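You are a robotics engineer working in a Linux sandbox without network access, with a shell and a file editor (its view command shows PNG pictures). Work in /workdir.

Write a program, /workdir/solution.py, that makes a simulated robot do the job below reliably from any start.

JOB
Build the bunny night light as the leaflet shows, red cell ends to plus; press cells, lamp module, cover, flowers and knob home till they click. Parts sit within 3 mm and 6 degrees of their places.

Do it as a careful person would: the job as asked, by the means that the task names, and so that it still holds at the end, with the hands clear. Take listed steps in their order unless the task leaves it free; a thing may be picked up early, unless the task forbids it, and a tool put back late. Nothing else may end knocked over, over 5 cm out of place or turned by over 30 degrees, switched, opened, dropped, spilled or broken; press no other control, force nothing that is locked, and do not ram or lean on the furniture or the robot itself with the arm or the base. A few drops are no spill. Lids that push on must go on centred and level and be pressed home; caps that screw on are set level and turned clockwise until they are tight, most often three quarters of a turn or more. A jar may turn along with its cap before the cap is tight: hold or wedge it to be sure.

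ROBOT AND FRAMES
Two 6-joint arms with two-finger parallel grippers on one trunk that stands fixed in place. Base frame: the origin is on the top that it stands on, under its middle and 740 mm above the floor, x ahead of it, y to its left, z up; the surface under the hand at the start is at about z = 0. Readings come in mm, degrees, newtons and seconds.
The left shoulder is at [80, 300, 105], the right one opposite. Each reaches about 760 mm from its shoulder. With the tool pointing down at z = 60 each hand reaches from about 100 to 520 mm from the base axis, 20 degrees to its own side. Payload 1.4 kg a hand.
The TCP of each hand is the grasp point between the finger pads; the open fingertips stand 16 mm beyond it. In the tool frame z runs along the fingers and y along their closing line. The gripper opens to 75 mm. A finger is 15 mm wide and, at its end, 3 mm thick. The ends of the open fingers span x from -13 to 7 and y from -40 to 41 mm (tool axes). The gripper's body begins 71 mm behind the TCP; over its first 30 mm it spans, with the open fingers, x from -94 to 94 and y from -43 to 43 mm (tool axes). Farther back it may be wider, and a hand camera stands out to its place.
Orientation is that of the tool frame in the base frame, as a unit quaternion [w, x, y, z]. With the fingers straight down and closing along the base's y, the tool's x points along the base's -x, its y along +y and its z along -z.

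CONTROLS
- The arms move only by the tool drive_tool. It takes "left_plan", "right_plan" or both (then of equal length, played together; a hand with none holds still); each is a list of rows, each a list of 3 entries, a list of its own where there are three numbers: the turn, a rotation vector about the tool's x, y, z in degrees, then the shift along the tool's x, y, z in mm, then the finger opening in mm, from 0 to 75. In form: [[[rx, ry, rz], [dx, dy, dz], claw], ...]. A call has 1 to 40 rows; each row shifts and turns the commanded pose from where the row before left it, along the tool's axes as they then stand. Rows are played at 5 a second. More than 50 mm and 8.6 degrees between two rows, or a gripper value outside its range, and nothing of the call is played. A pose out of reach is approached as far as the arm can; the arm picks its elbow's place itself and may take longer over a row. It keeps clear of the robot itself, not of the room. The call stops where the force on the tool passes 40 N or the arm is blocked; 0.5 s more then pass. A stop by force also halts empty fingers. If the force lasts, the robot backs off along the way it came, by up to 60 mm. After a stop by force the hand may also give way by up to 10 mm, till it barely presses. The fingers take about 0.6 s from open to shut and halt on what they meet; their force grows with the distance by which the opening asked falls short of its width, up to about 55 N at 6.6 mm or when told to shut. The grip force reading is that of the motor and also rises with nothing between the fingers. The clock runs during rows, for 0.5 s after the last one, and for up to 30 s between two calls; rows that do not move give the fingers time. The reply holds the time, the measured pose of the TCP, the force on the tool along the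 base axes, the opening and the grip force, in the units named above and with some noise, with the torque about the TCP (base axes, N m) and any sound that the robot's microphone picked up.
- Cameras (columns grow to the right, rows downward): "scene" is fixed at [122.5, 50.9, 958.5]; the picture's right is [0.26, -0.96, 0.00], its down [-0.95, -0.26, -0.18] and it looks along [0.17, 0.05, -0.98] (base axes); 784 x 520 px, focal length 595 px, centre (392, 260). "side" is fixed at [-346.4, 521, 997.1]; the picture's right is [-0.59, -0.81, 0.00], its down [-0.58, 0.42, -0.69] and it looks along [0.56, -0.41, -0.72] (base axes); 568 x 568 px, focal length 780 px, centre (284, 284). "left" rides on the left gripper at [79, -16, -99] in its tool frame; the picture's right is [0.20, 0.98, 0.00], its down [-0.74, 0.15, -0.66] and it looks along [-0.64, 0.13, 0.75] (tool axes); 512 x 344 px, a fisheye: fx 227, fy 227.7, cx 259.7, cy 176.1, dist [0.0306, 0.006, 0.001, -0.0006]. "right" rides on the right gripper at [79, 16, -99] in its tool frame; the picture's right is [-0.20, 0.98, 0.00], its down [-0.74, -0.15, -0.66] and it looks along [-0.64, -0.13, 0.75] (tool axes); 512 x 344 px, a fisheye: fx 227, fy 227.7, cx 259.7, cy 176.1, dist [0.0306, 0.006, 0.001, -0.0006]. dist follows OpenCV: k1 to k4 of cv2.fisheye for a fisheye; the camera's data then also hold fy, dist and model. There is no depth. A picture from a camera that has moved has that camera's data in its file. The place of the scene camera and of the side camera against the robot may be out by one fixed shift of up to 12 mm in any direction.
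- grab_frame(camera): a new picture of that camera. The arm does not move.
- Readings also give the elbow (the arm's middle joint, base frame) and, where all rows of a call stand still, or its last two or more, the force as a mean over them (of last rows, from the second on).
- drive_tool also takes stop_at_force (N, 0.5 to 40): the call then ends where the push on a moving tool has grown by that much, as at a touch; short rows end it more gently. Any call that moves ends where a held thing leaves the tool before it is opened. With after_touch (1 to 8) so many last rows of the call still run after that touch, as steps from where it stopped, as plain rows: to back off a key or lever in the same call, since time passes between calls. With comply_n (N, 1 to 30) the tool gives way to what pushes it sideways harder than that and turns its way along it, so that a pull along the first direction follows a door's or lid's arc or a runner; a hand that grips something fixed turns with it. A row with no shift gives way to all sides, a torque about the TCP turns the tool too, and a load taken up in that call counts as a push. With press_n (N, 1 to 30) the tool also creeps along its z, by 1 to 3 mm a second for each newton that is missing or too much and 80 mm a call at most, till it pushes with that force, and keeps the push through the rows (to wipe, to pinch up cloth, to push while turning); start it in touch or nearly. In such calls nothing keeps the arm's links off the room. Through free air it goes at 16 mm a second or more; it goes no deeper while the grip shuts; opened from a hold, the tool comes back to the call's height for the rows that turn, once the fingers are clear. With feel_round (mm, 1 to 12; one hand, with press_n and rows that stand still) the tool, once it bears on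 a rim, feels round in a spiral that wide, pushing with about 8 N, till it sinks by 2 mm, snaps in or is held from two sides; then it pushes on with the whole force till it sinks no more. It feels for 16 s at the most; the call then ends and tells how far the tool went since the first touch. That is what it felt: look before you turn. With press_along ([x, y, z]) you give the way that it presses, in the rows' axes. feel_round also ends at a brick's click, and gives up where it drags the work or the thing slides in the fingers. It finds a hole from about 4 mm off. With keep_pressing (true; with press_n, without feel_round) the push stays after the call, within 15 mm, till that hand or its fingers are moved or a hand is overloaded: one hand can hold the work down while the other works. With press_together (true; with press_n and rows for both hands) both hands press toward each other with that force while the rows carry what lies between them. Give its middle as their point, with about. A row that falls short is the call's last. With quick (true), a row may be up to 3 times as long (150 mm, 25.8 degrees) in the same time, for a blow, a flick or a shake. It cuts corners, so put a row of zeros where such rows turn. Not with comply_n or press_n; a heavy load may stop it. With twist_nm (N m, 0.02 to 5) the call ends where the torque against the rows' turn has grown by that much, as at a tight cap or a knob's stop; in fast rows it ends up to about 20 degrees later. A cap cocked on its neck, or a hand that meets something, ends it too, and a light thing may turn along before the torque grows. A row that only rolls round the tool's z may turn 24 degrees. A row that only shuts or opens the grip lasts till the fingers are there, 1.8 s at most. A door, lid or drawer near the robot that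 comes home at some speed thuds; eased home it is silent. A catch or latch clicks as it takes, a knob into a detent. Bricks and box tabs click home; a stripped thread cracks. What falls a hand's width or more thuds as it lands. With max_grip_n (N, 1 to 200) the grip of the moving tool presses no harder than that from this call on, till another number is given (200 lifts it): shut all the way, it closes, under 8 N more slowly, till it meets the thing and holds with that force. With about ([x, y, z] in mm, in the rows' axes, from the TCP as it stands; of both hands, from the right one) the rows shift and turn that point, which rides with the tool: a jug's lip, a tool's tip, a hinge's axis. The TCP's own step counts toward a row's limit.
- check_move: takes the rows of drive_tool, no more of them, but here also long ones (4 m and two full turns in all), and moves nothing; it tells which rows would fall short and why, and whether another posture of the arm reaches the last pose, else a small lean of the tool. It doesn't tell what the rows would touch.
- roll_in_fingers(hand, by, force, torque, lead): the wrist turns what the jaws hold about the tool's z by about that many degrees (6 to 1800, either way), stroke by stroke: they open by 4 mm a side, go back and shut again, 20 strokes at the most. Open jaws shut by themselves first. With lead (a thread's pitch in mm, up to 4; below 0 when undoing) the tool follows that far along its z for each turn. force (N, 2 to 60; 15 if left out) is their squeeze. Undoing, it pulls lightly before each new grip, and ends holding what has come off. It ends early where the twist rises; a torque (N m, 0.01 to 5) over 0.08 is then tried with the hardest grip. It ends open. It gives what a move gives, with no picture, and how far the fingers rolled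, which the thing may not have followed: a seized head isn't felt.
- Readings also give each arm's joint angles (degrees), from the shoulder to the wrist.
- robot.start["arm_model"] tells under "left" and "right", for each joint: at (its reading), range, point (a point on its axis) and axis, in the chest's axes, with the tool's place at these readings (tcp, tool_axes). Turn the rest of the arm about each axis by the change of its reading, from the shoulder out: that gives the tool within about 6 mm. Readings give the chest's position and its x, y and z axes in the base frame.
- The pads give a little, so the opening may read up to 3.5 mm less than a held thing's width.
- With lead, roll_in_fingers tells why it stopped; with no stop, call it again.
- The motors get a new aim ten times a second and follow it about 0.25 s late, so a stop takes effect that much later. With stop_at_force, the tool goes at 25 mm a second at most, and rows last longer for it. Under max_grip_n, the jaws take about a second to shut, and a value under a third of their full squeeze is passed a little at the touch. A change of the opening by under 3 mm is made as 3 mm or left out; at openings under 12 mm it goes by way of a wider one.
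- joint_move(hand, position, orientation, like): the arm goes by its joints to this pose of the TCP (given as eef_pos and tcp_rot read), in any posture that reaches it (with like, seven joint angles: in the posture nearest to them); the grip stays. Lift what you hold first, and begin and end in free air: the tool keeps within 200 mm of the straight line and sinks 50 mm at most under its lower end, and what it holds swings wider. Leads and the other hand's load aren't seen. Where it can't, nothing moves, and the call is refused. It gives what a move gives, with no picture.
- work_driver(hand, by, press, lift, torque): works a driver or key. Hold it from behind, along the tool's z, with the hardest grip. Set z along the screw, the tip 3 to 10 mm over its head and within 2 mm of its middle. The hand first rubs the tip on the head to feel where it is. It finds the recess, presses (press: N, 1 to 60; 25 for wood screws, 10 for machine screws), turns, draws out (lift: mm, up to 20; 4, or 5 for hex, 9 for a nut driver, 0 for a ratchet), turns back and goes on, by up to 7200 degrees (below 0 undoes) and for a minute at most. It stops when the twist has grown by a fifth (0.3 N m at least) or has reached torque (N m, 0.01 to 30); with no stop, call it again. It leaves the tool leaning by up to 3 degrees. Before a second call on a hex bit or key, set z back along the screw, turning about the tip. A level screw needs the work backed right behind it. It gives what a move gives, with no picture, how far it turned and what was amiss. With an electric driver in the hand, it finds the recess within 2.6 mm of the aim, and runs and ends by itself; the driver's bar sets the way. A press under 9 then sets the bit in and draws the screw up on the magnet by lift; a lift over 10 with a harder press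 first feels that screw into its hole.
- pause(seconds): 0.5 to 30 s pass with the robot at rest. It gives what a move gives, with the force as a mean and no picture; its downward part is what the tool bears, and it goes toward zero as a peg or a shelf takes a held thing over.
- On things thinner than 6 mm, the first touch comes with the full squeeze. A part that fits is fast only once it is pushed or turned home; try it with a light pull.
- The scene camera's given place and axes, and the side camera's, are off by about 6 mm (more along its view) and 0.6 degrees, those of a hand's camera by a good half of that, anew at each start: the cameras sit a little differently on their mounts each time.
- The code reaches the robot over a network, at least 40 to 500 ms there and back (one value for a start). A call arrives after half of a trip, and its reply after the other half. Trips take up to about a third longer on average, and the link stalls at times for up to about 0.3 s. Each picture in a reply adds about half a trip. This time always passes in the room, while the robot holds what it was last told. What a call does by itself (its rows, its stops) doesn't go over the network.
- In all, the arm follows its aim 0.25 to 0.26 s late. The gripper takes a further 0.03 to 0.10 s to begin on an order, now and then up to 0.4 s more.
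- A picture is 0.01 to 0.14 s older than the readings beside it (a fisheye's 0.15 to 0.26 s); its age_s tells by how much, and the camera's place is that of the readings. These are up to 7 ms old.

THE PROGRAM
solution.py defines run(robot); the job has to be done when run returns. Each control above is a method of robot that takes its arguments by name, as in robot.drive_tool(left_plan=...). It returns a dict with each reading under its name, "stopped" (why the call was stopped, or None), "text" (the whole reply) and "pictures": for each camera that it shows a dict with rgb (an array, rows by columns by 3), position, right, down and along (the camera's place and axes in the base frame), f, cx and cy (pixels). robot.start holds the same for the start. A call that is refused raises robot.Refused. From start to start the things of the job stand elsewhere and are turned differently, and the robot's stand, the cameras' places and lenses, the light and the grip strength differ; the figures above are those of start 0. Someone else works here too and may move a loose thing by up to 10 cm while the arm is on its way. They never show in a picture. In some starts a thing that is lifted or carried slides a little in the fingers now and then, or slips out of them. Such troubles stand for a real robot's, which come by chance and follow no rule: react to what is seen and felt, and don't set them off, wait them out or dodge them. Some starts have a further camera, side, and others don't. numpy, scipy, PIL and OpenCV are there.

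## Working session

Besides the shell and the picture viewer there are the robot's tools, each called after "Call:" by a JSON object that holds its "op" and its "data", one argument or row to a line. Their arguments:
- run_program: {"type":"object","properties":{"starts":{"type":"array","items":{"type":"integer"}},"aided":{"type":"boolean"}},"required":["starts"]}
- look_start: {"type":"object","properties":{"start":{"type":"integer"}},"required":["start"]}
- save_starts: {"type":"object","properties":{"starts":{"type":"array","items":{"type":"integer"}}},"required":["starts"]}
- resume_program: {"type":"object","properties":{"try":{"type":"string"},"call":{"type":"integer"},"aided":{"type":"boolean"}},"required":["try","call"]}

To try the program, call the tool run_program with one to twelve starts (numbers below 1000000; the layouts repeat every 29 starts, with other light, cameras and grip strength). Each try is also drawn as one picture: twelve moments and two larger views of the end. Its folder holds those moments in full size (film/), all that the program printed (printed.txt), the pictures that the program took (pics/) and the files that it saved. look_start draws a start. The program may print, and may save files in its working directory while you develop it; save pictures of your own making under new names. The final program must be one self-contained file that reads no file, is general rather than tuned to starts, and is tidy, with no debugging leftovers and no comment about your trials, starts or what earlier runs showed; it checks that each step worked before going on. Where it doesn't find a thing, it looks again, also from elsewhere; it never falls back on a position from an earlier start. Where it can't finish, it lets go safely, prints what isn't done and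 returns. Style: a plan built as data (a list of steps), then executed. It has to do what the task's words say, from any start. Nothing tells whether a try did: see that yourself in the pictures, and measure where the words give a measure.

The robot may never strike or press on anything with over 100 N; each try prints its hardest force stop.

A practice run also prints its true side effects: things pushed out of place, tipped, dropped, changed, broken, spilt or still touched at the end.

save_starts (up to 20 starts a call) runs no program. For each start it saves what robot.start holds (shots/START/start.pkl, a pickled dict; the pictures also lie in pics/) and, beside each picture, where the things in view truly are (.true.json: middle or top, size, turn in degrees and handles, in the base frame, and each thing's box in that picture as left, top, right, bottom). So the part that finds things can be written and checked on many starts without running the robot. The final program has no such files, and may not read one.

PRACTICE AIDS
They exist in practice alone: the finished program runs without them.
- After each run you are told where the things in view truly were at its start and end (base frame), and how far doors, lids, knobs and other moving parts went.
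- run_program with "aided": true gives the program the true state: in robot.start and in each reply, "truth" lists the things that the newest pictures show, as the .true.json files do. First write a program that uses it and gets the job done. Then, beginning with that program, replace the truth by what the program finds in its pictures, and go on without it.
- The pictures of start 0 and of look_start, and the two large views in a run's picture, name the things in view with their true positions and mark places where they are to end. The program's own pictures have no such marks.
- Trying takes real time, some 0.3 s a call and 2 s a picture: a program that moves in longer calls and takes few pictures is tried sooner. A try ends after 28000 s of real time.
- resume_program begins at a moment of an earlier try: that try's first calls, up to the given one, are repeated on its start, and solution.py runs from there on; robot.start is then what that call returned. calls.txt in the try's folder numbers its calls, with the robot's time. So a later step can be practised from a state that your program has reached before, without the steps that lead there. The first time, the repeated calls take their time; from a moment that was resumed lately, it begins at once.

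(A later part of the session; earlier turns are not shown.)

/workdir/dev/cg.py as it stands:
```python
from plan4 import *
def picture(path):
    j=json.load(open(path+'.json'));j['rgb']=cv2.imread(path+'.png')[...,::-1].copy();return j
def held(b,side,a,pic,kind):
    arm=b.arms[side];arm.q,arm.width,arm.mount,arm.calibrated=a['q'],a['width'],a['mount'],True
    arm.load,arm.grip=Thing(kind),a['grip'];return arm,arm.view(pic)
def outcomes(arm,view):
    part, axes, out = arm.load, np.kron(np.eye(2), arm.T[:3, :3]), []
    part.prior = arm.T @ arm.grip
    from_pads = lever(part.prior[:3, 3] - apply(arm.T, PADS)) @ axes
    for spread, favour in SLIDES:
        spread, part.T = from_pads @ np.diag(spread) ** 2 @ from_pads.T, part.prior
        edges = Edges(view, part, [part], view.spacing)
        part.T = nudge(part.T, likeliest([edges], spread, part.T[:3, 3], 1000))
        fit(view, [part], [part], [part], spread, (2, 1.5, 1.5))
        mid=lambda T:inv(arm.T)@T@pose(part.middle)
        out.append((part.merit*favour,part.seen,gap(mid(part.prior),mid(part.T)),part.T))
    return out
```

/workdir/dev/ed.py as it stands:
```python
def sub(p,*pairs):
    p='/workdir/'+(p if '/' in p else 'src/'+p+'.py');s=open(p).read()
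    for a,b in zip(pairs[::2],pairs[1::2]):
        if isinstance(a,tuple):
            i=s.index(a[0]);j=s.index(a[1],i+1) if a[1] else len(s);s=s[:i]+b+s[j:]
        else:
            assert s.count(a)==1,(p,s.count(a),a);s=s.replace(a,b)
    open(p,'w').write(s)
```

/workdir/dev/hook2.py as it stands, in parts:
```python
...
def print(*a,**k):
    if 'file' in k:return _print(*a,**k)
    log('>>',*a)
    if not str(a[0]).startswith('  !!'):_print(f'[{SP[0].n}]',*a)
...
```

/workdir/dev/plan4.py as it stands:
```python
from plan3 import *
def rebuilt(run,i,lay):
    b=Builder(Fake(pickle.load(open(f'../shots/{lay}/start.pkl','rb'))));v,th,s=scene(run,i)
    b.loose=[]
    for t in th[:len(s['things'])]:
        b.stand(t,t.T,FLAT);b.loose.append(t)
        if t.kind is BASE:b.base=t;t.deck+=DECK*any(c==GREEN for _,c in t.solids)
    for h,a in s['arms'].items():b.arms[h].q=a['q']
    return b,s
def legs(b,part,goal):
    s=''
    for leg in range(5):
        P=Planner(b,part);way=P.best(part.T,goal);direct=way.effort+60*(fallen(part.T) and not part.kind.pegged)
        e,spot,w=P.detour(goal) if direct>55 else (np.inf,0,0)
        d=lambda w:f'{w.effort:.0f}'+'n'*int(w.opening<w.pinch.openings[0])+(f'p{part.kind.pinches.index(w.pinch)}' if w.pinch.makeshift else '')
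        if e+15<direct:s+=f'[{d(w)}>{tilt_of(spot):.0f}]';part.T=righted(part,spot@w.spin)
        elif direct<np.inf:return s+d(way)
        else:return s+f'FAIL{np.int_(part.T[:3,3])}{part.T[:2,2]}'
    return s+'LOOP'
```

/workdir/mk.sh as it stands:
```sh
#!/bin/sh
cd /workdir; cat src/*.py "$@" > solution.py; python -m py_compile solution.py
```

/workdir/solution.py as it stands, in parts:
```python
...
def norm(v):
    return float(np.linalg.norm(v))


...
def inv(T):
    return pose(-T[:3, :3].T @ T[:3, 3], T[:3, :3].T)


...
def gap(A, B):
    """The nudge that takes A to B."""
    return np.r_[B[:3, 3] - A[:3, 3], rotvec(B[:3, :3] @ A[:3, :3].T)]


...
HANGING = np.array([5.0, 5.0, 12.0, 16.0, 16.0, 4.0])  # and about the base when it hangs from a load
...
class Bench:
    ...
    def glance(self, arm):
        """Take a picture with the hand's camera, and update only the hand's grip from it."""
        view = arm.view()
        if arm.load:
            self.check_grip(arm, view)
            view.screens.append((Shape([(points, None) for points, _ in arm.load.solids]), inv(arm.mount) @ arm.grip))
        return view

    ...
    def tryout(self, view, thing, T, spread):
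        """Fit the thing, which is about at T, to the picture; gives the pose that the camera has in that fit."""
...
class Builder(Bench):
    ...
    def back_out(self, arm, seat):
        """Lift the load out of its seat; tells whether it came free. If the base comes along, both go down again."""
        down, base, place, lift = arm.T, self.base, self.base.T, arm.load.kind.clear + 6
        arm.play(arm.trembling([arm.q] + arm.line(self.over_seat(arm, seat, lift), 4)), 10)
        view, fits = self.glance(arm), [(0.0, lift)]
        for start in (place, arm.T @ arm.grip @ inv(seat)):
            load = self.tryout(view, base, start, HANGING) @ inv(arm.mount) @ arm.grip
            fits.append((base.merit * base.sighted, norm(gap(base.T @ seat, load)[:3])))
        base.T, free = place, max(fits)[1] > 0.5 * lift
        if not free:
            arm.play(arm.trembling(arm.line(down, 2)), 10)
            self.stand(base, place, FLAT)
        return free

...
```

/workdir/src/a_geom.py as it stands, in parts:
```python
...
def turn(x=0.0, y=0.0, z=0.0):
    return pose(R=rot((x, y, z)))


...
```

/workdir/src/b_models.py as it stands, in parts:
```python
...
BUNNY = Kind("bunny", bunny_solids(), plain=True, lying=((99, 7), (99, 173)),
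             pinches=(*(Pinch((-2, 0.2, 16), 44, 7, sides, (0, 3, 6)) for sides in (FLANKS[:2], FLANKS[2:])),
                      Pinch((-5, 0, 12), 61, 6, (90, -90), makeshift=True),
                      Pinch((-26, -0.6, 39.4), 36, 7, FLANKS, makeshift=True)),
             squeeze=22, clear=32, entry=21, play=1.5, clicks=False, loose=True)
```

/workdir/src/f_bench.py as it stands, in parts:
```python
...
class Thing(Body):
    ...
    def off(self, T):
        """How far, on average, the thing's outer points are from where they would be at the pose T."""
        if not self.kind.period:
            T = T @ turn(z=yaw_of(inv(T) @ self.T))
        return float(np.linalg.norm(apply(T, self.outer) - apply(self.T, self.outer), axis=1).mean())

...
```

```bash
cd /workdir && grep -E "hang#|back out|DONE|>>|press|INSERT" runs/062_start267/log.txt | grep -v '!!' | cut -c1-220
```

```text
 12   46.6 INSERT base [303.4  79.9  29.1] y-128 t0 TRUE [302  78  29] y-128 t0
 25   75.9     hang#7 seen 0.93/775 merit 3.46 gap [ 0.8  0.2 22.4  0.3  0.1  0.3] lift 26 base [301.7  79.4  29. ] y-128 t0 TRUE [302  78  29] y-128 t0
 25   75.9     hang#8 seen 0.93/776 merit 3.47 gap [ 0.8  0.2 22.3  0.3  0.1  0.3] lift 26 base [301.7  79.4  29.1] y-128 t0 TRUE [302  78  29] y-128 t0
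 25   75.9   back out True 0.9304123711340206 776
 33   97.2   press True off [-1.8 -1.  -2.6] ang [-0.3  0.2  0. ] F [-1.4, 2.0, 10.1] w 12.9
 36  102.7     hang#10 seen 0.92/770 merit 3.43 gap [-1.   0.7  0.4  6.2  8.3  0.2] lift 26 base [299.4  82.   36.7] y-129 t9 TRUE [299  80  36] y-129 t9
 36  102.7     hang#11 seen 0.92/768 merit 3.42 gap [-1.   0.7  0.5  6.2  8.3  0.2] lift 26 base [298.8  82.4  36.8] y-129 t9 TRUE [299  80  36] y-129 t9
 37  106.3   back out False 0.9205729166666666 768
 41  115.2   press False off [ -5.6  -0.7 -10.2] ang [ 0.4  1.7 -0.1] F [-0.1, -0.2, 30.5] w 12.9
 44  122.2 DONE cell [326.6  60.7  25. ] y-128 t0 TRUE [326  57  25] y-128 t0 | base [302.3  79.9  29. ] y-128 t0 TRUE [302  77  29] y-129 t0
 50  134.6 INSERT base [301.4  78.9  29. ] y-128 t0 TRUE [302  77  29] y-129 t0
 59  154.8     hang#16 seen 0.89/768 merit 3.29 gap [ 0.2 -0.6 24.3  0.1  0.3 -0.1] lift 26 base [301.5  78.6  28.9] y-129 t1 TRUE [302  77  29] y-129 t0
 59  154.8     hang#17 seen 0.89/775 merit 3.30 gap [ 0.2 -0.6 24.3  0.1  0.3 -0.1] lift 26 base [301.4  78.5  29. ] y-129 t1 TRUE [302  77  29] y-129 t0
 59  154.8   back out True 0.8916129032258064 775
 65  170.8   press True off [-1.3 -1.  -2. ] ang [-0.3  0.5  0.2] F [0.0, 1.0, 11.2] w 12.9
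 68  176.3     hang#19 seen 0.79/843 merit 2.88 gap [ 1.1 -0.8  0.1 -7.8 -8.8 -0.2] lift 26 base [301.4  78.2  39.7] y-129 t12 TRUE [301  75  39] y-129 t12
 68  176.3     hang#20 seen 0.77/835 merit 2.82 gap [ 1.1 -0.7  0.3 -7.7 -8.9 -0.2] lift 26 base [301.4  78.   39.5] y-129 t12 TRUE [301  75  39] y-129 t12
 69  180.2   back out False 0.7724550898203593 835
 73  188.4   press False off [-10.6   4.1  -7.7] ang [1.  2.8 0.3] F [-0.5, 1.2, 32.2] w 12.9
 76  195.1 DONE cell [277.6  98.2  25. ] y-129 t0 TRUE [272  99  25] y-128 t2 | base [301.8  78.8  28.9] y-129 t0 TRUE [296  80  29] y-129 t0
 87  220.7 INSERT base [296.7  80.4  28.9] y-129 t0 TRUE [296  80  29] y-129 t0
 96  242.3     hang#27 seen 0.83/870 merit 3.09 gap [-0.3  0.8 16.5  0.4 -0.2  0.3] lift 18 base [296.3  80.5  28.9] y-129 t0 TRUE [296  80  29] y-129 t0
 96  242.3     hang#28 seen 0.80/825 merit 2.95 gap [-0.3  0.8 16.6  0.5 -0.   0.3] lift 18 base [296.2  80.5  28.9] y-129 t0 TRUE [296  80  29] y-129 t0
 96  242.3   back out True 0.8036363636363636 825
103  260.2   press True off [ 0.5  0.1 -2.8] ang [ 0.5  0.2 -0.1] F [-0.9, -1.3, 20.9] w 15.0
106  265.5     hang#30 seen 0.82/877 merit 3.05 gap [ 0.4 -0.4 -0.7  0.1  0.   0. ] lift 18 base [298.1  83.4  35.1] y-129 t1 TRUE [297  82  34] y-129 t1
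106  265.5     hang#31 seen 0.82/868 merit 3.06 gap [ 0.4 -0.4 -0.7  0.1  0.   0. ] lift 18 base [298.2  83.5  35.1] y-129 t1 TRUE [297  82  34] y-129 t1
107  268.3   back out False 0.8214285714285714 868
111  276.7   press False off [ 2.   2.1 -8.2] ang [ 1.  -0.1 -0.3] F [-0.3, -0.4, 30.7] w 15.0
114  283.8 DONE lamp module [297.2  81.   39.4] y51 t0 TRUE [300  80  39] y-131 t1 | base [297.3  81.   28.9] y-129 t0 TRUE [300  81  29] y-129 t0
125  311.4 INSERT base [300.8  81.5  28.9] y-129 t0 TRUE [300  81  29] y-129 t0
136  341.6     hang#39 seen 0.99/73 merit 2.32 gap [-0.3  0.5 51.4  1.1 -0.2 -0.1] lift 62 base [301.3  82.7  34.3] y-129 t1 TRUE [300  81  29] y-129 t0
136  341.6     hang#40 seen 0.81/47 merit 1.67 gap [-3.5  1.8  3.2  7.6  4.2  0. ] lift 62 base [303.2  83.1  82.5] y-129 t8 TRUE [300  81  29] y-129 t0
136  341.6   back out True 0.8085106382978723 47
144  364.8   press True off [-2.7 -1.3 -2.6] ang [-0.3  0.6  0. ] F [0.6, 2.1, 17.3] w 39.1
147  372.5     hang#42 seen 0.97/38 merit 2.00 gap [-3.9  3.7 46.3  4.2  2.9 -0.3] lift 62 base [299.2  78.6  33.1] y-129 t4 TRUE [296  80  79] y-129 t2
147  372.5     hang#43 seen 1.00/91 merit 2.46 gap [-0.7 -0.6 -1.9  1.4 -0.  -0.2] lift 62 base [296.6  81.8  81.3] y-129 t2 TRUE [296  80  79] y-129 t2
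148  379.7   back out False 1.0 91
152  388.1   press False off [-12.    0.9  -8. ] ang [0.4 2.2 0.1] F [-5.1, 3.0, 29.0] w 39.1
155  395.4 DONE cover [300.9  81.6  36.9] y-129 t0 TRUE [294  80  37] y-129 t0 | base [301.   81.6  28.9] y-129 t0 TRUE [294  80  29] y-129 t0
163  418.7 INSERT base [295.9  82.   28.9] y-129 t0 TRUE [294  80  29] y-129 t0
170  436.0     hang#48 seen 0.72/439 merit 2.28 gap [ 0.2 -0.6 18.2  2.1  1.2  0.6] lift 18 base [294.6  80.4  30.1] y-129 t2 TRUE [294  80  29] y-129 t0
170  436.0     hang#49 seen 0.71/442 merit 2.26 gap [ 0.2 -0.6 18.3  2.2  1.2  0.6] lift 18 base [294.5  80.4  30.2] y-129 t2 TRUE [294  80  29] y-129 t0
170  436.0   back out True 0.7149321266968326 442
175  449.1   press True off [-0.3 -0.4 -0.3] ang [-0.1  0.1 -0. ] F [-1.3, 0.7, 13.2] w 21.1
178  454.0     hang#51 seen 0.74/435 merit 2.34 gap [ 0.7  0.4  0.9 -3.   2.   0.2] lift 18 base [295.2  80.9  33.7] y-129 t3 TRUE [294  79  32] y-129 t3
178  454.0     hang#52 seen 0.74/436 merit 2.36 gap [ 0.6  0.4  1.2 -2.8  1.9  0.2] lift 18 base [295.2  80.8  33.7] y-129 t3 TRUE [294  79  32] y-129 t3
179  456.9   back out False 0.7431192660550459 436
183  465.1   press False off [-3.9  0.7 -6.1] ang [0.3 1.4 0.2] F [-1.0, 1.2, 31.0] w 21.1
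186  471.8 DONE flower [299.9 144.1  52.9] y-129 t0 TRUE [297 144  53] y112 t0 | base [295.5  80.9  29. ] y-129 t0 TRUE [293  81  29] y-128 t0
196  494.4 INSERT base [295.5  80.9  29. ] y-129 t0 TRUE [293  81  29] y-128 t0
204  512.9     hang#59 seen 0.88/327 merit 2.74 gap [ 0.8  0.8 16.3  0.3  0.   0.1] lift 18 base [293.6  80.8  28.8] y-128 t0 TRUE [293  81  29] y-128 t0
204  512.9     hang#60 seen 0.88/327 merit 2.73 gap [ 0.8  0.8 16.4  0.4  0.1  0.1] lift 18 base [293.5  80.9  28.8] y-128 t0 TRUE [293  81  29] y-128 t0
204  512.9   back out True 0.8807339449541285 327
209  526.0   press True off [ 0.7  1.8 -1.1] ang [ 0.4 -0.3  0.2] F [-0.4, -0.4, 13.8] w 21.1
212  531.0     hang#62 seen 0.87/335 merit 2.70 gap [-0.1  0.2  1.3 -2.3 -3.6  1. ] lift 18 base [295.7  82.5  33.1] y-129 t4 TRUE [295  81  32] y-129 t4
212  531.0     hang#63 seen 0.86/327 merit 2.64 gap [-0.1  0.2  1.2 -2.3 -3.6  1. ] lift 18 base [295.8  82.5  33.2] y-129 t4 TRUE [295  81  32] y-129 t4
213  534.0   back out False 0.8562691131498471 327
217  542.4   press False off [-1.4  5.7 -6.9] ang [1.9 0.6 0.1] F [0.9, 1.1, 32.2] w 21.1
220  549.1 DONE flower [272.5 123.   52.9] y-8 t0 TRUE [272 124  53] y-129 t0 | base [294.6  81.2  29. ] y-128 t0 TRUE [293  82  29] y-129 t0
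229  570.5 INSERT base [292.2  83.   29. ] y-128 t0 TRUE [293  82  29] y-129 t0
241  602.8     hang#69 seen 0.82/425 merit 2.65 gap [ 0.4  0.3 19.1 -0.6 -0.8 -0.1] lift 18 base [293.7  81.7  26.9] y-130 t1 TRUE [293  82  29] y-129 t0
241  602.8     hang#70 seen 0.80/433 merit 2.56 gap [ 0.   0.5 19.  -0.4 -0.2 -0.3] lift 18 base [294.3  81.5  27.6] y-129 t0 TRUE [293  82  29] y-129 t0
241  602.8   back out True 0.7967667436489607 433
249  625.4   press True off [-2.6 -0.5 -1.8] ang [-0.1  0.6 -0.2] F [0.3, -1.0, 13.0] w 21.1
252  631.4     hang#72 seen 0.81/443 merit 2.62 gap [ 0.   0.   0.1 -3.1 -2.3 -0.8] lift 18 base [294.4  82.4  32.8] y-129 t3 TRUE [294  81  31] y-129 t3
252  631.4     hang#73 seen 0.79/438 merit 2.56 gap [ 0.  -0.   0.  -3.2 -2.4 -0.7] lift 18 base [294.4  82.4  32.8] y-129 t4 TRUE [294  81  31] y-129 t3
253  634.4   back out False 0.7945205479452054 438
257  644.9   press False off [ -6.4  -3.7 -11.3] ang [-1.5  2.  -0.4] F [-1.2, -0.4, 32.5] w 21.1
260  652.8 DONE flower [252.   99.7  52.9] y171 t0 TRUE [250  98  53] y49 t0 | base [294.2  83.   28.9] y-129 t0 TRUE [292  82  29] y-129 t0
267  672.8 INSERT base [294.3  82.9  28.9] y-129 t0 TRUE [292  82  29] y-129 t0
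278  700.6     hang#78 seen 0.90/465 merit 3.01 gap [ 1.   0.4 22.  -0.5 -0.5 -0.3] lift 22 base [291.9  83.4  28.5] y-129 t1 TRUE [292  82  29] y-129 t0
278  700.6     hang#79 seen 0.90/460 merit 3.00 gap [ 1.   0.4 22.  -0.5 -0.5 -0.3] lift 22 base [291.9  83.5  28.6] y-129 t1 TRUE [292  82  29] y-129 t0
278  700.6   back out True 0.9 460
289  730.0   press True off [-3.  -2.1 -5.5] ang [-0.8  1.  -0.2] F [0.0, 0.6, 27.6] w 20.7
292  736.2     hang#81 seen 0.91/482 merit 3.08 gap [ 0.2 -0.6  0.2 -1.  -2.3  0.1] lift 22 base [289.9  81.6  33.8] y-129 t3 TRUE [290  81  33] y-129 t3
292  736.2     hang#82 seen 0.89/485 merit 3.01 gap [ 0.2 -0.7  0.2 -1.  -2.3  0.1] lift 22 base [289.8  81.5  33.8] y-129 t3 TRUE [290  81  33] y-129 t3
293  739.1   back out False 0.8948453608247423 485
297  749.2   press False off [ -8.   -4.7 -10.1] ang [-1.6  2.2 -0.5] F [0.1, -0.9, 30.3] w 20.7
300  756.7 DONE knob [236.8  67.4  55.4] y141 t0 TRUE [232  64  56] y12 t0 | base [293.7  82.9  29. ] y-129 t0 TRUE [288  80  29] y-129 t0
307  777.4 INSERT base [290.2  81.6  29. ] y-129 t0 TRUE [288  80  29] y-129 t0
323  815.8     hang#89 seen 0.94/516 merit 3.22 gap [-0.6  1.6 27.4  0.5 -0.1  0.2] lift 28 base [290.6  81.3  29.5] y-129 t0 TRUE [288  80  29] y-129 t0
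323  815.8     hang#90 seen 0.95/516 merit 3.26 gap [-0.6  1.7 27.4  0.5 -0.1  0.2] lift 28 base [290.6  81.3  29.6] y-129 t0 TRUE [288  80  29] y-129 t0
323  815.8   back out True 0.9457364341085271 516
334  840.7 DONE diffuser [289.8  81.4  63.5] y-159 t0 TRUE [288  80  64] y72 t0 | base [289.8  81.4  29. ] y-129 t0 TRUE [288  80  29] y-129 t0
342  870.1 INSERT base [290.   80.9  29.1] y-129 t0 TRUE [288  80  29] y-129 t0
349  886.6     hang#97 seen 0.86/418 merit 2.80 gap [ 0.6  0.3 36.5 -0.3 -0.5  0.3] lift 38 base [288.8  80.7  29. ] y-129 t1 TRUE [288  80  29] y-129 t0
349  886.6     hang#98 seen 0.84/427 merit 2.72 gap [ 0.6  0.4 36.5 -0.2 -0.5  0.3] lift 38 base [288.8  80.6  29.2] y-129 t1 TRUE [288  80  29] y-129 t0
349  886.6   back out True 0.8384074941451991 427
365  925.9 DONE bunny [296.1  88.8  98.1] y-129 t0 TRUE [293  89  98] y-128 t0 | base [290.2  81.1  29.1] y-129 t0 TRUE [288  80  29] y-129 t0
366  930.9 >> The night light is built.
```

```bash
cd /workdir && dev/q <<'E'
from ed import *
sub('h_skills','''        view, fits = self.glance(arm), [(0.0, lift)]
        for start in (place, arm.T @ arm.grip @ inv(seat)):
            load = self.tryout(view, base, start, HANGING) @ inv(arm.mount) @ arm.grip
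            fits.append((base.merit * base.sighted, norm(gap(base.T @ seat, load)[:3])))
        base.T, free = place, max(fits)[1] > 0.5 * lift
''','''        view, fits = self.glance(arm), [(0.0, True)]
        for start in (place, arm.T @ arm.grip @ inv(seat)):
            load = self.tryout(view, base, start, HANGING) @ inv(arm.mount) @ arm.grip
            apart = norm(gap(base.T @ seat, load)[:3]) > lift / 2
            fits.append((base.merit * base.sighted * (1.0 if apart else 0.85), apart))
        base.T, free = place, max(fits)[1]
''')
E
./mk.sh && cp solution.py dev/pure_v4.py && awk 'length>120' solution.py; python -m pyflakes solution.py 2>/dev/null; wc -l solution.py; grep -n -i -E "truth|pickle|open\(|debug|start [0-9]" solution.py
```

```text
2059 solution.py
```

Call:
{"op": "run_program", "data": {
  "starts": [272,273,274,275,276,277,278,279,280,281,282,283]
}}

```text
start 272: the program ran to its end; ended at 634 s after 224 calls; force stops 0; side effects: none; picture: runs/063_start272/film.png
truly, at the start (base frame, mm): night light base middle [245.0, 104.0, 29.0], turned -92.0 degrees; yellow diffuser middle [287.0, -162.0, 27.0], turned -92.0 degrees; hollow bunny shade middle [157.0, 248.0, 44.0], turned 174.0 degrees; battery cell middle [213.0, -57.0, 16.0], turned -94.0 degrees; battery cell middle [258.0, -59.0, 16.0], turned -94.0 degrees; lamp module middle [222.0, -152.0, 25.0], turned -94.0 degrees; green lamp cover middle [380.0, 413.0, 30.0], turned -1.0 degrees; wooden dimmer knob middle [308.0, -98.0, 18.0], turned -94.0 degrees; pink flower peg middle [366.0, -61.0, 16.0], turned -94.0 degrees; pink flower peg middle [363.0, -116.0, 16.0], turned -94.0 degrees; pink flower peg middle [359.0, -171.0, 16.0],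 turned -94.0 degrees; night light cover board middle [313.0, 319.0, 5.0], turned -98.0 degrees; night light fittings board middle [285.0, -116.0, 6.0], turned -94.0 degrees; night light leaflet middle [567.0, 113.0, 133.0], turned -94.0 degrees
truly, at the end (base frame, mm): night light base middle [245.0, 104.0, 29.0], turned -92.0 degrees; yellow diffuser middle [245.0, 103.0, 64.0], turned -154.0 degrees; hollow bunny shade middle [246.0, 114.0, 98.0], turned -93.0 degrees; battery cell middle [276.0, 103.0, 25.0], turned -92.0 degrees; battery cell middle [214.0, 105.0, 25.0], turned -92.0 degrees; lamp module middle [245.0, 104.0, 39.0], turned 88.0 degrees; green lamp cover middle [245.0, 104.0, 37.0], turned -91.0 degrees; wooden dimmer knob middle [210.0, 57.0, 56.0], turned -125.0 degrees; pink flower peg middle [210.0, 157.0, 53.0], turned -92.0 degrees; pink flower peg middle [202.0, 124.0, 53.0], turned -154.0 degrees; pink flower peg middle [202.0, 91.0, 53.0], turned -91.0 degrees; night light cover board middle [313.0, 319.0, 5.0], turned -98.0 degrees; night light fittings board middle [284.0, -117.0, 6.0], turned -94.0 degrees
The night light is built.

start 273: the program ran to its end; ended at 644 s after 247 calls; force stops 0; side effects: none; picture: runs/063_start273/film.png
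truly, at the start (base frame, mm): night light base middle [299.0, 8.0, 29.0], turned -91.0 degrees; yellow diffuser middle [340.0, -257.0, 27.0], turned -89.0 degrees; hollow bunny shade middle [415.0, 314.0, 47.0], turned -66.0 degrees; battery cell middle [262.0, -156.0, 16.0], turned -91.0 degrees; battery cell middle [306.0, -157.0, 16.0], turned -91.0 degrees; lamp module middle [275.0, -251.0, 25.0], turned -91.0 degrees; green lamp cover middle [401.0, 167.0, 32.0], turned 1.0 degrees; wooden dimmer knob middle [358.0, -193.0, 18.0], turned -91.0 degrees; pink flower peg middle [415.0, -154.0, 16.0], turned -91.0 degrees; pink flower peg middle [414.0, -209.0, 16.0], turned -91.0 degrees; pink flower peg middle [413.0, -263.0, 16.0], turned -91.0 degrees; night light cover board middle [355.0, 221.0, 5.0], turned -87.0 degrees; night light fittings board middle [336.0, -212.0, 6.0], turned -91.0 degrees; night light leaflet middle [619.0, 4.0, 133.0], turned -89.0 degrees
truly, at the end (base frame, mm): night light base middle [299.0, 10.0, 29.0], turned -92.0 degrees; yellow diffuser middle [300.0, 9.0, 64.0], turned -119.0 degrees; hollow bunny shade middle [300.0, 20.0, 98.0], turned -91.0 degrees; battery cell middle [330.0, 9.0, 25.0], turned -92.0 degrees; battery cell middle [269.0, 10.0, 25.0], turned -92.0 degrees; lamp module middle [299.0, 10.0, 39.0], turned -92.0 degrees; green lamp cover middle [299.0, 10.0, 37.0], turned -92.0 degrees; wooden dimmer knob middle [264.0, -37.0, 56.0], turned -125.0 degrees; pink flower peg middle [257.0, 30.0, 53.0], turned -31.0 degrees; pink flower peg middle [256.0, -3.0, 53.0], turned -32.0 degrees; pink flower peg middle [265.0, 62.0, 53.0], turned -154.0 degrees; night light fittings board middle [334.0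, -212.0, 6.0], turned -91.0 degrees; night light cover board middle [355.0, 221.0, 5.0], turned -87.0 degrees
The night light is built.

start 274: the program ran to its end; ended at 679 s after 269 calls; force stops 0; side effects: none; picture: runs/063_start274/film.png
truly, at the start (base frame, mm): night light base middle [308.0, -14.0, 29.0], turned -94.0 degrees; yellow diffuser middle [342.0, -287.0, 27.0], turned -92.0 degrees; hollow bunny shade middle [268.0, 351.0, 19.0], turned 17.0 degrees; battery cell middle [269.0, -183.0, 16.0], turned -93.0 degrees; battery cell middle [314.0, -185.0, 16.0], turned -93.0 degrees; lamp module middle [278.0, -278.0, 25.0], turned -93.0 degrees; green lamp cover middle [288.0, 142.0, 32.0], turned -180.0 degrees; wooden dimmer knob middle [363.0, -223.0, 18.0], turned -93.0 degrees; pink flower peg middle [422.0, -187.0, 16.0], turned -93.0 degrees; pink flower peg middle [418.0, -242.0, 16.0], turned -93.0 degrees; pink flower peg middle [415.0, -297.0, 16.0], turned -93.0 degrees; night light fittings board middle [340.0, -242.0, 6.0], turned -93.0 degrees; night light cover board middle [372.0, 187.0, 5.0], turned -87.0 degrees; night light leaflet middle [627.0, -161.0, 133.0], turned -91.0 degrees
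truly, at the end (base frame, mm): night light base middle [308.0, -14.0, 29.0], turned -95.0 degrees; yellow diffuser middle [308.0, -14.0, 64.0], turned -124.0 degrees; hollow bunny shade middle [310.0, -4.0, 98.0], turned -94.0 degrees; battery cell middle [339.0, -16.0, 25.0], turned -94.0 degrees; battery cell middle [277.0, -11.0, 25.0], turned -94.0 degrees; lamp module middle [308.0, -14.0, 39.0], turned -95.0 degrees; green lamp cover middle [308.0, -14.0, 37.0], turned -95.0 degrees; wooden dimmer knob middle [270.0, -59.0, 56.0], turned -130.0 degrees; pink flower peg middle [267.0, 9.0, 53.0], turned -35.0 degrees; pink flower peg middle [264.0, -24.0, 53.0], turned -35.0 degrees; pink flower peg middle [277.0, 41.0, 53.0], turned -156.0 degrees; night light fittings board middle [340.0, -242.0, 6.0], turned -93.0 degrees; night light cover board middle [372.0, 187.0, 5.0], turned -87.0 degrees
The night light is built.

start 275: the program ran to its end; ended at 585 s after 232 calls; force stops 0; side effects: none; picture: runs/063_start275/film.png
truly, at the start (base frame, mm): night light base middle [284.0, 49.0, 29.0], turned -91.0 degrees; yellow diffuser middle [338.0, -229.0, 27.0], turned -90.0 degrees; hollow bunny shade middle [180.0, 197.0, 43.0], turned 154.0 degrees; battery cell middle [262.0, -126.0, 16.0], turned -92.0 degrees; battery cell middle [307.0, -128.0, 16.0], turned -92.0 degrees; lamp module middle [274.0, -222.0, 25.0], turned -92.0 degrees; green lamp cover middle [390.0, 276.0, 32.0], turned -79.0 degrees; wooden dimmer knob middle [358.0, -165.0, 18.0], turned -92.0 degrees; pink flower peg middle [415.0, -127.0, 16.0], turned -92.0 degrees; pink flower peg middle [413.0, -182.0, 16.0], turned -92.0 degrees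; pink flower peg middle [411.0, -237.0, 16.0], turned -92.0 degrees; night light cover board middle [326.0, 242.0, 5.0], turned -91.0 degrees; night light fittings board middle [335.0, -184.0, 6.0], turned -92.0 degrees; night light leaflet middle [612.0, -21.0, 133.0], turned -93.0 degrees
truly, at the end (base frame, mm): night light base middle [283.0, 49.0, 29.0], turned -91.0 degrees; yellow diffuser middle [284.0, 49.0, 64.0], turned -151.0 degrees; hollow bunny shade middle [284.0, 58.0, 98.0], turned -92.0 degrees; battery cell middle [252.0, 49.0, 25.0], turned -91.0 degrees; battery cell middle [314.0, 48.0, 25.0], turned -91.0 degrees; lamp module middle [283.0, 49.0, 39.0], turned 89.0 degrees; green lamp cover middle [283.0, 49.0, 37.0], turned -91.0 degrees; wooden dimmer knob middle [248.0, 2.0, 56.0], turned -119.0 degrees; pink flower peg middle [240.0, 68.0, 53.0], turned -90.0 degrees; pink flower peg middle [240.0, 35.0, 53.0], turned -151.0 degrees; pink flower peg middle [248.0, 101.0, 53.0], turned -150.0 degrees; night light cover board middle [326.0, 242.0, 5.0], turned -91.0 degrees; night light fittings board middle [335.0, -184.0, 6.0], turned -92.0 degrees
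The night light is built.

start 276: the program ran to its end; ended at 705 s after 235 calls; force stops 0; side effects: none; picture: runs/063_start276/film.png
truly, at the start (base frame, mm): night light base middle [326.0, 57.0, 29.0], turned -88.0 degrees; yellow diffuser middle [388.0, -197.0, 27.0], turned -87.0 degrees; hollow bunny shade middle [281.0, 298.0, 47.0], turned 43.0 degrees; battery cell middle [306.0, -99.0, 16.0], turned -88.0 degrees; battery cell middle [350.0, -98.0, 16.0], turned -88.0 degrees; lamp module middle [323.0, -194.0, 25.0], turned -88.0 degrees; green lamp cover middle [444.0, 256.0, 32.0], turned -83.0 degrees; wooden dimmer knob middle [403.0, -131.0, 18.0], turned -88.0 degrees; pink flower peg middle [458.0, -90.0, 16.0], turned -88.0 degrees; pink flower peg middle [460.0, -145.0, 16.0], turned -88.0 degrees; pink flower peg middle [461.0, -200.0, 16.0], turned -88.0 degrees; night light cover board middle [367.0, 258.0, 5.0], turned -87.0 degrees; night light fittings board middle [382.0, -152.0, 6.0], turned -88.0 degrees; night light leaflet middle [649.0, -37.0, 133.0], turned -83.0 degrees
truly, at the end (base frame, mm): night light base middle [326.0, 57.0, 29.0], turned -88.0 degrees; yellow diffuser middle [326.0, 57.0, 64.0], turned 32.0 degrees; hollow bunny shade middle [326.0, 66.0, 98.0], turned -88.0 degrees; battery cell middle [296.0, 55.0, 25.0], turned -87.0 degrees; battery cell middle [357.0, 58.0, 25.0], turned -88.0 degrees; lamp module middle [327.0, 57.0, 39.0], turned -87.0 degrees; green lamp cover middle [326.0, 57.0, 37.0], turned -87.0 degrees; wooden dimmer knob middle [295.0, 7.0, 56.0], turned -118.0 degrees; pink flower peg middle [284.0, 41.0, 53.0], turned 93.0 degrees; pink flower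 peg middle [283.0, 74.0, 53.0], turned 152.0 degrees; pink flower peg middle [288.0, 107.0, 53.0], turned -91.0 degrees; night light cover board middle [367.0, 258.0, 5.0], turned -87.0 degrees; night light fittings board middle [382.0, -152.0, 6.0], turned -89.0 degrees
The night light is built.

start 277: the program ran to its end; ended at 606 s after 225 calls; force stops 0; side effects: none; picture: runs/063_start277/film.png
truly, at the start (base frame, mm): night light base middle [291.0, 87.0, 29.0], turned -92.0 degrees; yellow diffuser middle [340.0, -168.0, 27.0], turned -89.0 degrees; hollow bunny shade middle [210.0, 252.0, 43.0], turned 122.0 degrees; battery cell middle [262.0, -67.0, 16.0], turned -91.0 degrees; battery cell middle [307.0, -67.0, 16.0], turned -91.0 degrees; lamp module middle [275.0, -162.0, 25.0], turned -91.0 degrees; green lamp cover middle [303.0, 418.0, 31.0], turned -83.0 degrees; wooden dimmer knob middle [358.0, -104.0, 18.0], turned -91.0 degrees; pink flower peg middle [415.0, -65.0, 16.0], turned -91.0 degrees; pink flower peg middle [414.0, -120.0, 16.0], turned -91.0 degrees; pink flower peg middle [413.0, -175.0, 16.0], turned -91.0 degrees; night light cover board middle [355.0, 312.0, 5.0], turned -91.0 degrees; night light fittings board middle [336.0, -123.0, 6.0], turned -91.0 degrees; night light leaflet middle [614.0, 79.0, 133.0], turned -85.0 degrees
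truly, at the end (base frame, mm): night light base middle [291.0, 86.0, 29.0], turned -91.0 degrees; yellow diffuser middle [292.0, 85.0, 64.0], turned 86.0 degrees; hollow bunny shade middle [293.0, 96.0, 98.0], turned -95.0 degrees; battery cell middle [322.0, 85.0, 25.0], turned -91.0 degrees; battery cell middle [260.0, 87.0, 25.0], turned -91.0 degrees; lamp module middle [292.0, 86.0, 39.0], turned 89.0 degrees; green lamp cover middle [291.0, 86.0, 37.0], turned -91.0 degrees; wooden dimmer knob middle [256.0, 39.0, 56.0], turned -154.0 degrees; pink flower peg middle [256.0, 138.0, 53.0], turned -151.0 degrees; pink flower peg middle [248.0, 73.0, 53.0], turned -91.0 degrees; pink flower peg middle [249.0, 106.0, 53.0], turned -91.0 degrees; night light cover board middle [355.0, 312.0, 5.0], turned -91.0 degrees; night light fittings board middle [336.0, -123.0, 6.0], turned -91.0 degrees
The night light is built.

start 278: the program ran to its end; ended at 639 s after 247 calls; force stops 0; side effects: none; picture: runs/063_start278/film.png
truly, at the start (base frame, mm): night light base middle [255.0, 57.0, 29.0], turned -166.0 degrees; yellow diffuser middle [390.0, -201.0, 27.0], turned -88.0 degrees; hollow bunny shade middle [307.0, 206.0, 47.0], turned 112.0 degrees; battery cell middle [310.0, -101.0, 16.0], turned -90.0 degrees; battery cell middle [355.0, -101.0, 16.0], turned -90.0 degrees; lamp module middle [325.0, -196.0, 25.0], turned -90.0 degrees; green lamp cover middle [403.0, 272.0, 32.0], turned -82.0 degrees; wooden dimmer knob middle [407.0, -136.0, 18.0], turned -90.0 degrees; pink flower peg middle [462.0, -96.0, 16.0], turned -90.0 degrees; pink flower peg middle [463.0, -151.0, 16.0], turned -90.0 degrees; pink flower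 peg middle [463.0, -206.0, 16.0], turned -90.0 degrees; night light cover board middle [354.0, 265.0, 5.0], turned -82.0 degrees; night light fittings board middle [385.0, -156.0, 6.0], turned -90.0 degrees; night light leaflet middle [644.0, 53.0, 133.0], turned -81.0 degrees
truly, at the end (base frame, mm): night light base middle [255.0, 57.0, 29.0], turned -166.0 degrees; yellow diffuser middle [255.0, 57.0, 64.0], turned -121.0 degrees; hollow bunny shade middle [265.0, 59.0, 98.0], turned -166.0 degrees; battery cell middle [263.0, 27.0, 25.0], turned -165.0 degrees; battery cell middle [248.0, 87.0, 25.0], turned -166.0 degrees; lamp module middle [255.0, 57.0, 39.0], turned 14.0 degrees; green lamp cover middle [255.0, 57.0, 37.0], turned -166.0 degrees; wooden dimmer knob middle [200.0, 78.0, 56.0], turned 72.0 degrees; pink flower peg middle [231.0, 95.0, 53.0], turned -46.0 degrees; pink flower peg middle [263.0, 103.0, 53.0], turned -46.0 degrees; pink flower peg middle [297.0, 105.0, 53.0], turned -47.0 degrees; night light cover board middle [354.0, 265.0, 5.0], turned -82.0 degrees; night light fittings board middle [384.0, -156.0, 6.0], turned -90.0 degrees
bunny: the bunny slipped out of the fingers
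The night light is built.

start 279: the program ran to its end; ended at 840 s after 340 calls; force stops 0; side effects: none; picture: runs/063_start279/film.png
truly, at the start (base frame, mm): night light base middle [271.0, 1.0, 29.0], turned 171.0 degrees; yellow diffuser middle [397.0, -247.0, 27.0], turned -79.0 degrees; hollow bunny shade middle [197.0, 175.0, 43.0], turned 68.0 degrees; battery cell middle [302.0, -161.0, 16.0], turned -80.0 degrees; battery cell middle [346.0, -154.0, 16.0], turned -80.0 degrees; lamp module middle [333.0, -252.0, 25.0], turned -80.0 degrees; green lamp cover middle [373.0, 208.0, 32.0], turned -30.0 degrees; wooden dimmer knob middle [403.0, -180.0, 18.0], turned -80.0 degrees; pink flower peg middle [452.0, -131.0, 16.0], turned -80.0 degrees; pink flower peg middle [461.0, -185.0, 16.0], turned -80.0 degrees; pink flower peg middle [470.0, -239.0, 16.0], turned -80.0 degrees; night light fittings board middle [385.0, -203.0, 6.0], turned -80.0 degrees; night light cover board middle [344.0, 208.0, 5.0], turned -86.0 degrees; night light leaflet middle [619.0, 10.0, 133.0], turned -87.0 degrees
truly, at the end (base frame, mm): night light base middle [272.0, 1.0, 29.0], turned 171.0 degrees; yellow diffuser middle [272.0, 1.0, 64.0], turned -100.0 degrees; hollow bunny shade middle [281.0, 0.0, 98.0], turned 166.0 degrees; battery cell middle [267.0, -30.0, 25.0], turned 170.0 degrees; battery cell middle [276.0, 31.0, 25.0], turned 171.0 degrees; lamp module middle [272.0, 0.0, 39.0], turned 170.0 degrees; green lamp cover middle [272.0, 1.0, 37.0], turned 171.0 degrees; wooden dimmer knob middle [229.0, 42.0, 56.0], turned 89.0 degrees; pink flower peg middle [297.0, 40.0, 53.0], turned 171.0 degrees; pink flower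 peg middle [264.0, 45.0, 53.0], turned 171.0 degrees; pink flower peg middle [328.0, 28.0, 53.0], turned -70.0 degrees; night light cover board middle [344.0, 208.0, 5.0], turned -86.0 degrees; night light fittings board middle [385.0, -203.0, 6.0], turned -80.0 degrees
bunny: the bunny slipped out of the fingers
bunny: the bunny does not sit in its place
bunny: the bunny slipped out of the fingers
The night light is built.

start 280: the program ran to its end; ended at 583 s after 212 calls; force stops 0; side effects: none; picture: runs/063_start280/film.png
truly, at the start (base frame, mm): night light base middle [279.0, 92.0, 29.0], turned -80.0 degrees; yellow diffuser middle [360.0, -148.0, 27.0], turned -82.0 degrees; hollow bunny shade middle [370.0, 266.0, 47.0], turned 105.0 degrees; battery cell middle [269.0, -58.0, 16.0], turned -83.0 degrees; battery cell middle [314.0, -53.0, 16.0], turned -83.0 degrees; lamp module middle [295.0, -150.0, 25.0], turned -83.0 degrees; green lamp cover middle [352.0, 401.0, 32.0], turned -94.0 degrees; wooden dimmer knob middle [369.0, -81.0, 18.0], turned -83.0 degrees; pink flower peg middle [420.0, -35.0, 16.0], turned -83.0 degrees; pink flower peg middle [427.0, -90.0, 16.0], turned -83.0 degrees; pink flower peg middle [433.0, -145.0, 16.0], turned -83.0 degrees; night light cover board middle [313.0, 330.0, 5.0], turned -85.0 degrees; night light fittings board middle [350.0, -104.0, 6.0], turned -83.0 degrees; night light leaflet middle [585.0, 141.0, 133.0], turned -91.0 degrees
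truly, at the end (base frame, mm): night light base middle [280.0, 92.0, 29.0], turned -80.0 degrees; yellow diffuser middle [280.0, 91.0, 64.0], turned 160.0 degrees; hollow bunny shade middle [278.0, 101.0, 98.0], turned -81.0 degrees; battery cell middle [310.0, 97.0, 25.0], turned -80.0 degrees; battery cell middle [249.0, 87.0, 25.0], turned -80.0 degrees; lamp module middle [280.0, 92.0, 39.0], turned -79.0 degrees; green lamp cover middle [280.0, 92.0, 37.0], turned -80.0 degrees; wooden dimmer knob middle [254.0, 39.0, 56.0], turned -106.0 degrees; pink flower peg middle [239.0, 71.0, 53.0], turned -80.0 degrees; pink flower peg middle [234.0, 103.0, 53.0], turned -20.0 degrees; pink flower peg middle [235.0, 137.0, 53.0], turned -80.0 degrees; night light cover board middle [313.0, 330.0, 5.0], turned -85.0 degrees
The night light is built.

start 281: the program ran to its end; ended at 561 s after 226 calls; force stops 0; side effects: none; picture: runs/063_start281/film.png
truly, at the start (base frame, mm): night light base middle [265.0, 111.0, 29.0], turned -92.0 degrees; yellow diffuser middle [325.0, -131.0, 27.0], turned -87.0 degrees; hollow bunny shade middle [243.0, 369.0, 47.0], turned 65.0 degrees; battery cell middle [243.0, -33.0, 16.0], turned -89.0 degrees; battery cell middle [288.0, -32.0, 16.0], turned -89.0 degrees; lamp module middle [260.0, -128.0, 25.0], turned -89.0 degrees; green lamp cover middle [375.0, 414.0, 32.0], turned -87.0 degrees; wooden dimmer knob middle [341.0, -66.0, 18.0], turned -89.0 degrees; pink flower peg middle [396.0, -24.0, 16.0], turned -89.0 degrees; pink flower peg middle [397.0, -79.0, 16.0], turned -89.0 degrees; pink flower peg middle [398.0, -134.0, 16.0], turned -89.0 degrees; night light cover board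 middle [329.0, 344.0, 5.0], turned -85.0 degrees; night light fittings board middle [319.0, -86.0, 6.0], turned -89.0 degrees; night light leaflet middle [595.0, 56.0, 133.0], turned -92.0 degrees
truly, at the end (base frame, mm): night light base middle [320.0, 106.0, 29.0], turned -94.0 degrees; yellow diffuser middle [321.0, 107.0, 64.0], turned -64.0 degrees; hollow bunny shade middle [322.0, 116.0, 98.0], turned -95.0 degrees; battery cell middle [351.0, 104.0, 25.0], turned -94.0 degrees; battery cell middle [289.0, 108.0, 25.0], turned -94.0 degrees; lamp module middle [320.0, 106.0, 39.0], turned 86.0 degrees; green lamp cover middle [320.0, 106.0, 37.0], turned -94.0 degrees; wooden dimmer knob middle [283.0, 60.0, 56.0], turned -127.0 degrees; pink flower peg middle [288.0, 161.0, 53.0], turned -35.0 degrees; pink flower peg middle [279.0, 128.0, 53.0], turned -97.0 degrees; pink flower peg middle [276.0, 95.0, 53.0], turned 86.0 degrees; night light cover board middle [329.0, 344.0, 5.0], turned -85.0 degrees
first cell: the base is not where it was
The night light is built.

start 282: the program ran to its end; ended at 652 s after 259 calls; force stops 0; side effects: none; picture: runs/063_start282/film.png
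truly, at the start (base frame, mm): night light base middle [302.0, 151.0, 29.0], turned -91.0 degrees; yellow diffuser middle [385.0, -97.0, 27.0], turned -81.0 degrees; hollow bunny shade middle [211.0, 298.0, 45.0], turned 154.0 degrees; battery cell middle [294.0, -7.0, 16.0], turned -83.0 degrees; battery cell middle [339.0, -2.0, 16.0], turned -83.0 degrees; lamp module middle [320.0, -100.0, 25.0], turned -83.0 degrees; green lamp cover middle [357.0, 488.0, 31.0], turned -109.0 degrees; wooden dimmer knob middle [395.0, -31.0, 18.0], turned -83.0 degrees; pink flower peg middle [446.0, 16.0, 16.0], turned -83.0 degrees; pink flower peg middle [452.0, -39.0, 16.0], turned -83.0 degrees; pink flower peg middle [458.0, -94.0, 16.0], turned -83.0 degrees; night light cover board middle [335.0, 380.0, 5.0], turned -83.0 degrees; night light leaflet middle [618.0, 252.0, 133.0], turned -86.0 degrees; night light fittings board middle [375.0, -53.0, 6.0], turned -83.0 degrees
truly, at the end (base frame, mm): night light base middle [302.0, 151.0, 29.0], turned -91.0 degrees; yellow diffuser middle [303.0, 150.0, 64.0], turned 89.0 degrees; hollow bunny shade middle [303.0, 159.0, 98.0], turned -90.0 degrees; battery cell middle [333.0, 151.0, 25.0], turned -91.0 degrees; battery cell middle [271.0, 152.0, 25.0], turned -91.0 degrees; lamp module middle [302.0, 151.0, 39.0], turned 89.0 degrees; green lamp cover middle [302.0, 151.0, 37.0], turned -91.0 degrees; wooden dimmer knob middle [267.0, 104.0, 56.0], turned 99.0 degrees; pink flower peg middle [267.0, 204.0, 53.0], turned 148.0 degrees; pink flower peg middle [260.0, 171.0, 53.0], turned -151.0 degrees; pink flower peg middle [259.0, 138.0, 53.0], turned -92.0 degrees; night light cover board middle [335.0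, 380.0, 5.0], turned -83.0 degrees
cover: the cover is not where it was
The night light is built.

start 283: the program ran to its end; ended at 779 s after 291 calls; force stops 0; side effects: none; picture: runs/063_start283/film.png
truly, at the start (base frame, mm): night light base middle [268.0, 52.0, 29.0], turned -69.0 degrees; yellow diffuser middle [335.0, -230.0, 27.0], turned -91.0 degrees; hollow bunny shade middle [317.0, 367.0, 43.0], turned -90.0 degrees; battery cell middle [261.0, -126.0, 16.0], turned -93.0 degrees; battery cell middle [306.0, -128.0, 16.0], turned -93.0 degrees; lamp module middle [271.0, -222.0, 25.0], turned -93.0 degrees; green lamp cover middle [414.0, 247.0, 32.0], turned -93.0 degrees; wooden dimmer knob middle [356.0, -166.0, 18.0], turned -93.0 degrees; pink flower peg middle [414.0, -129.0, 16.0], turned -93.0 degrees; pink flower peg middle [411.0, -184.0, 16.0], turned -93.0 degrees; pink flower peg middle [408.0, -238.0, 16.0], turned -93.0 degrees; night light cover board middle [364.0, 249.0, 5.0], turned -93.0 degrees; night light fittings board middle [333.0, -185.0, 6.0], turned -93.0 degrees; night light leaflet middle [614.0, -43.0, 133.0], turned -91.0 degrees
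truly, at the end (base frame, mm): night light base middle [267.0, 51.0, 29.0], turned -69.0 degrees; yellow diffuser middle [267.0, 52.0, 64.0], turned -129.0 degrees; hollow bunny shade middle [263.0, 61.0, 98.0], turned -69.0 degrees; battery cell middle [238.0, 40.0, 25.0], turned -69.0 degrees; battery cell middle [296.0, 63.0, 25.0], turned -68.0 degrees; lamp module middle [267.0, 52.0, 39.0], turned -68.0 degrees; green lamp cover middle [267.0, 51.0, 37.0], turned -69.0 degrees; wooden dimmer knob middle [253.0, -6.0, 56.0], turned 52.0 degrees; pink flower peg middle [232.0, 23.0, 53.0], turned -8.0 degrees; pink flower peg middle [220.0, 53.0, 53.0], turned -8.0 degrees; pink flower peg middle [215.0, 87.0, 53.0], turned -130.0 degrees; night light cover board middle [364.0, 249.0, 5.0], turned -93.0 degrees; night light fittings board middle [333.0, -185.0, 6.0], turned -93.0 degrees
knob: the knob is not where it was
bunny: the bunny slipped out of the fingers
The night light is built.
```

View /workdir/runs/063_start279/film.png

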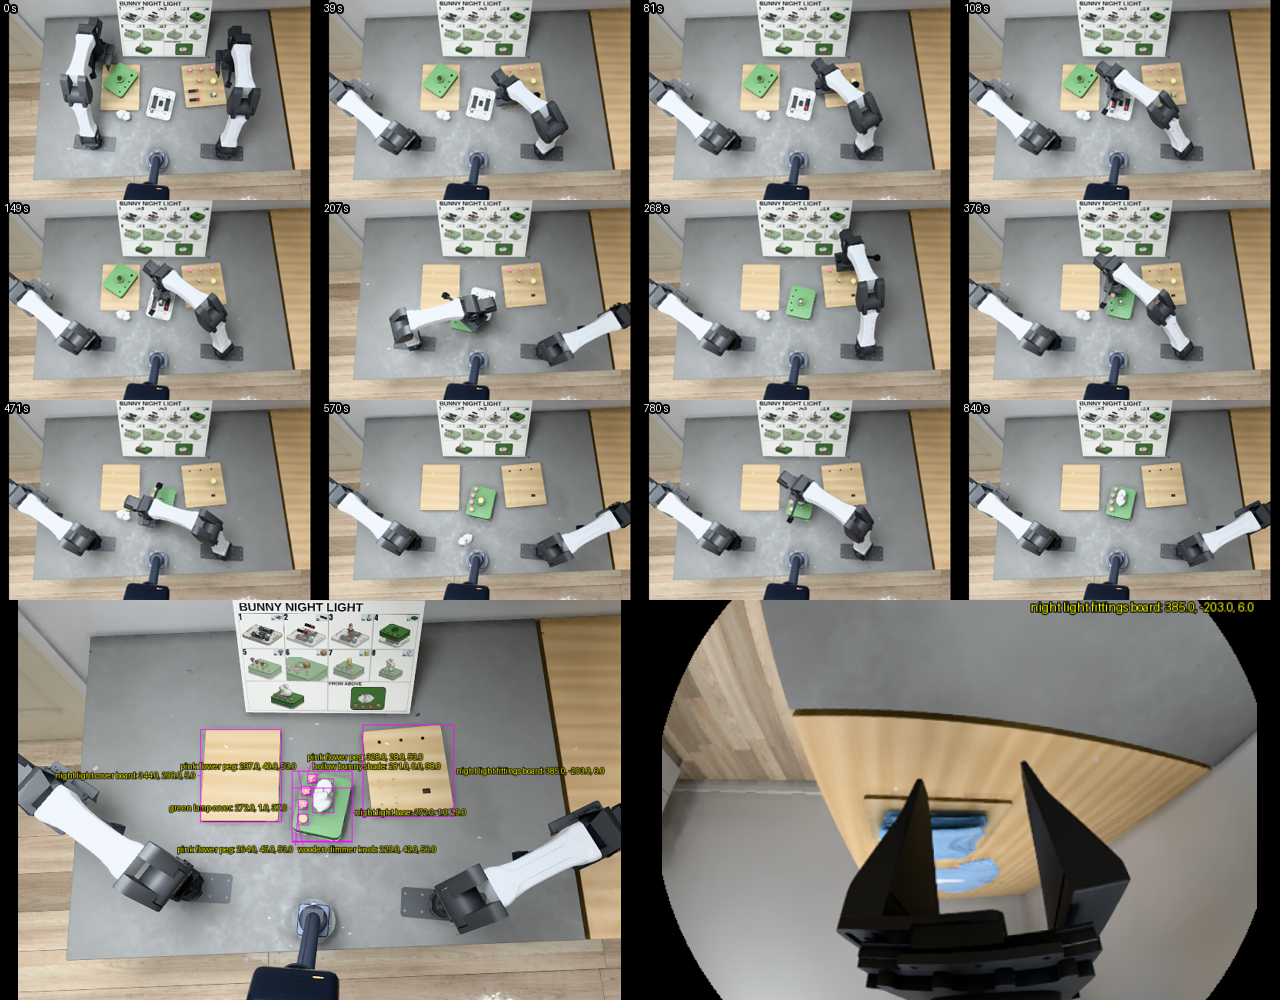

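```bash
cd /workdir && dev/q <<'E'
from cg import *
t=Thing(BUNNY)
for a in (2,3,4,5,6,7): print(a, round(t.off(turn(z=a)),2))
E
ls runs/063_start279 runs/063_start279/pics | tail -20; tail -30 runs/063_start279/calls.txt | cut -c1-160
```

```text
2 0.9
3 1.34
4 1.79
5 2.24
6 2.69
7 3.13
342_scene.json
342_scene.png
344_right.json
344_right.png
346_right.json
346_right.png
348_right.json
348_right.png
350_right.json
350_right.png
354_right.json
354_right.png
359_right.json
359_right.png
363_right.json
363_right.png
367_right.json
367_right.png
384_right.json
384_right.png
311 771.5 s grab_frame
312 774.8 s drive_tool
313 777.2 s drive_tool
314 779.6 s drive_tool
315 779.6 s grab_frame
316 782.9 s drive_tool
317 785.3 s drive_tool
318 787.7 s drive_tool
319 787.8 s grab_frame
320 791.3 s drive_tool
321 793.7 s drive_tool
322 796.0 s drive_tool
323 796.1 s grab_frame
324 799.8 s drive_tool
325 802.2 s drive_tool
326 804.8 s drive_tool
327 807.2 s drive_tool
328 810.0 s drive_tool
329 812.6 s drive_tool
330 815.2 s drive_tool
331 817.8 s drive_tool
332 820.2 s drive_tool
333 822.8 s drive_tool
334 825.2 s drive_tool
335 827.6 s drive_tool
336 830.2 s drive_tool
337 831.4 s drive_tool
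338 834.0 s drive_tool
339 834.1 s grab_frame
340 839.5 s drive_tool
```

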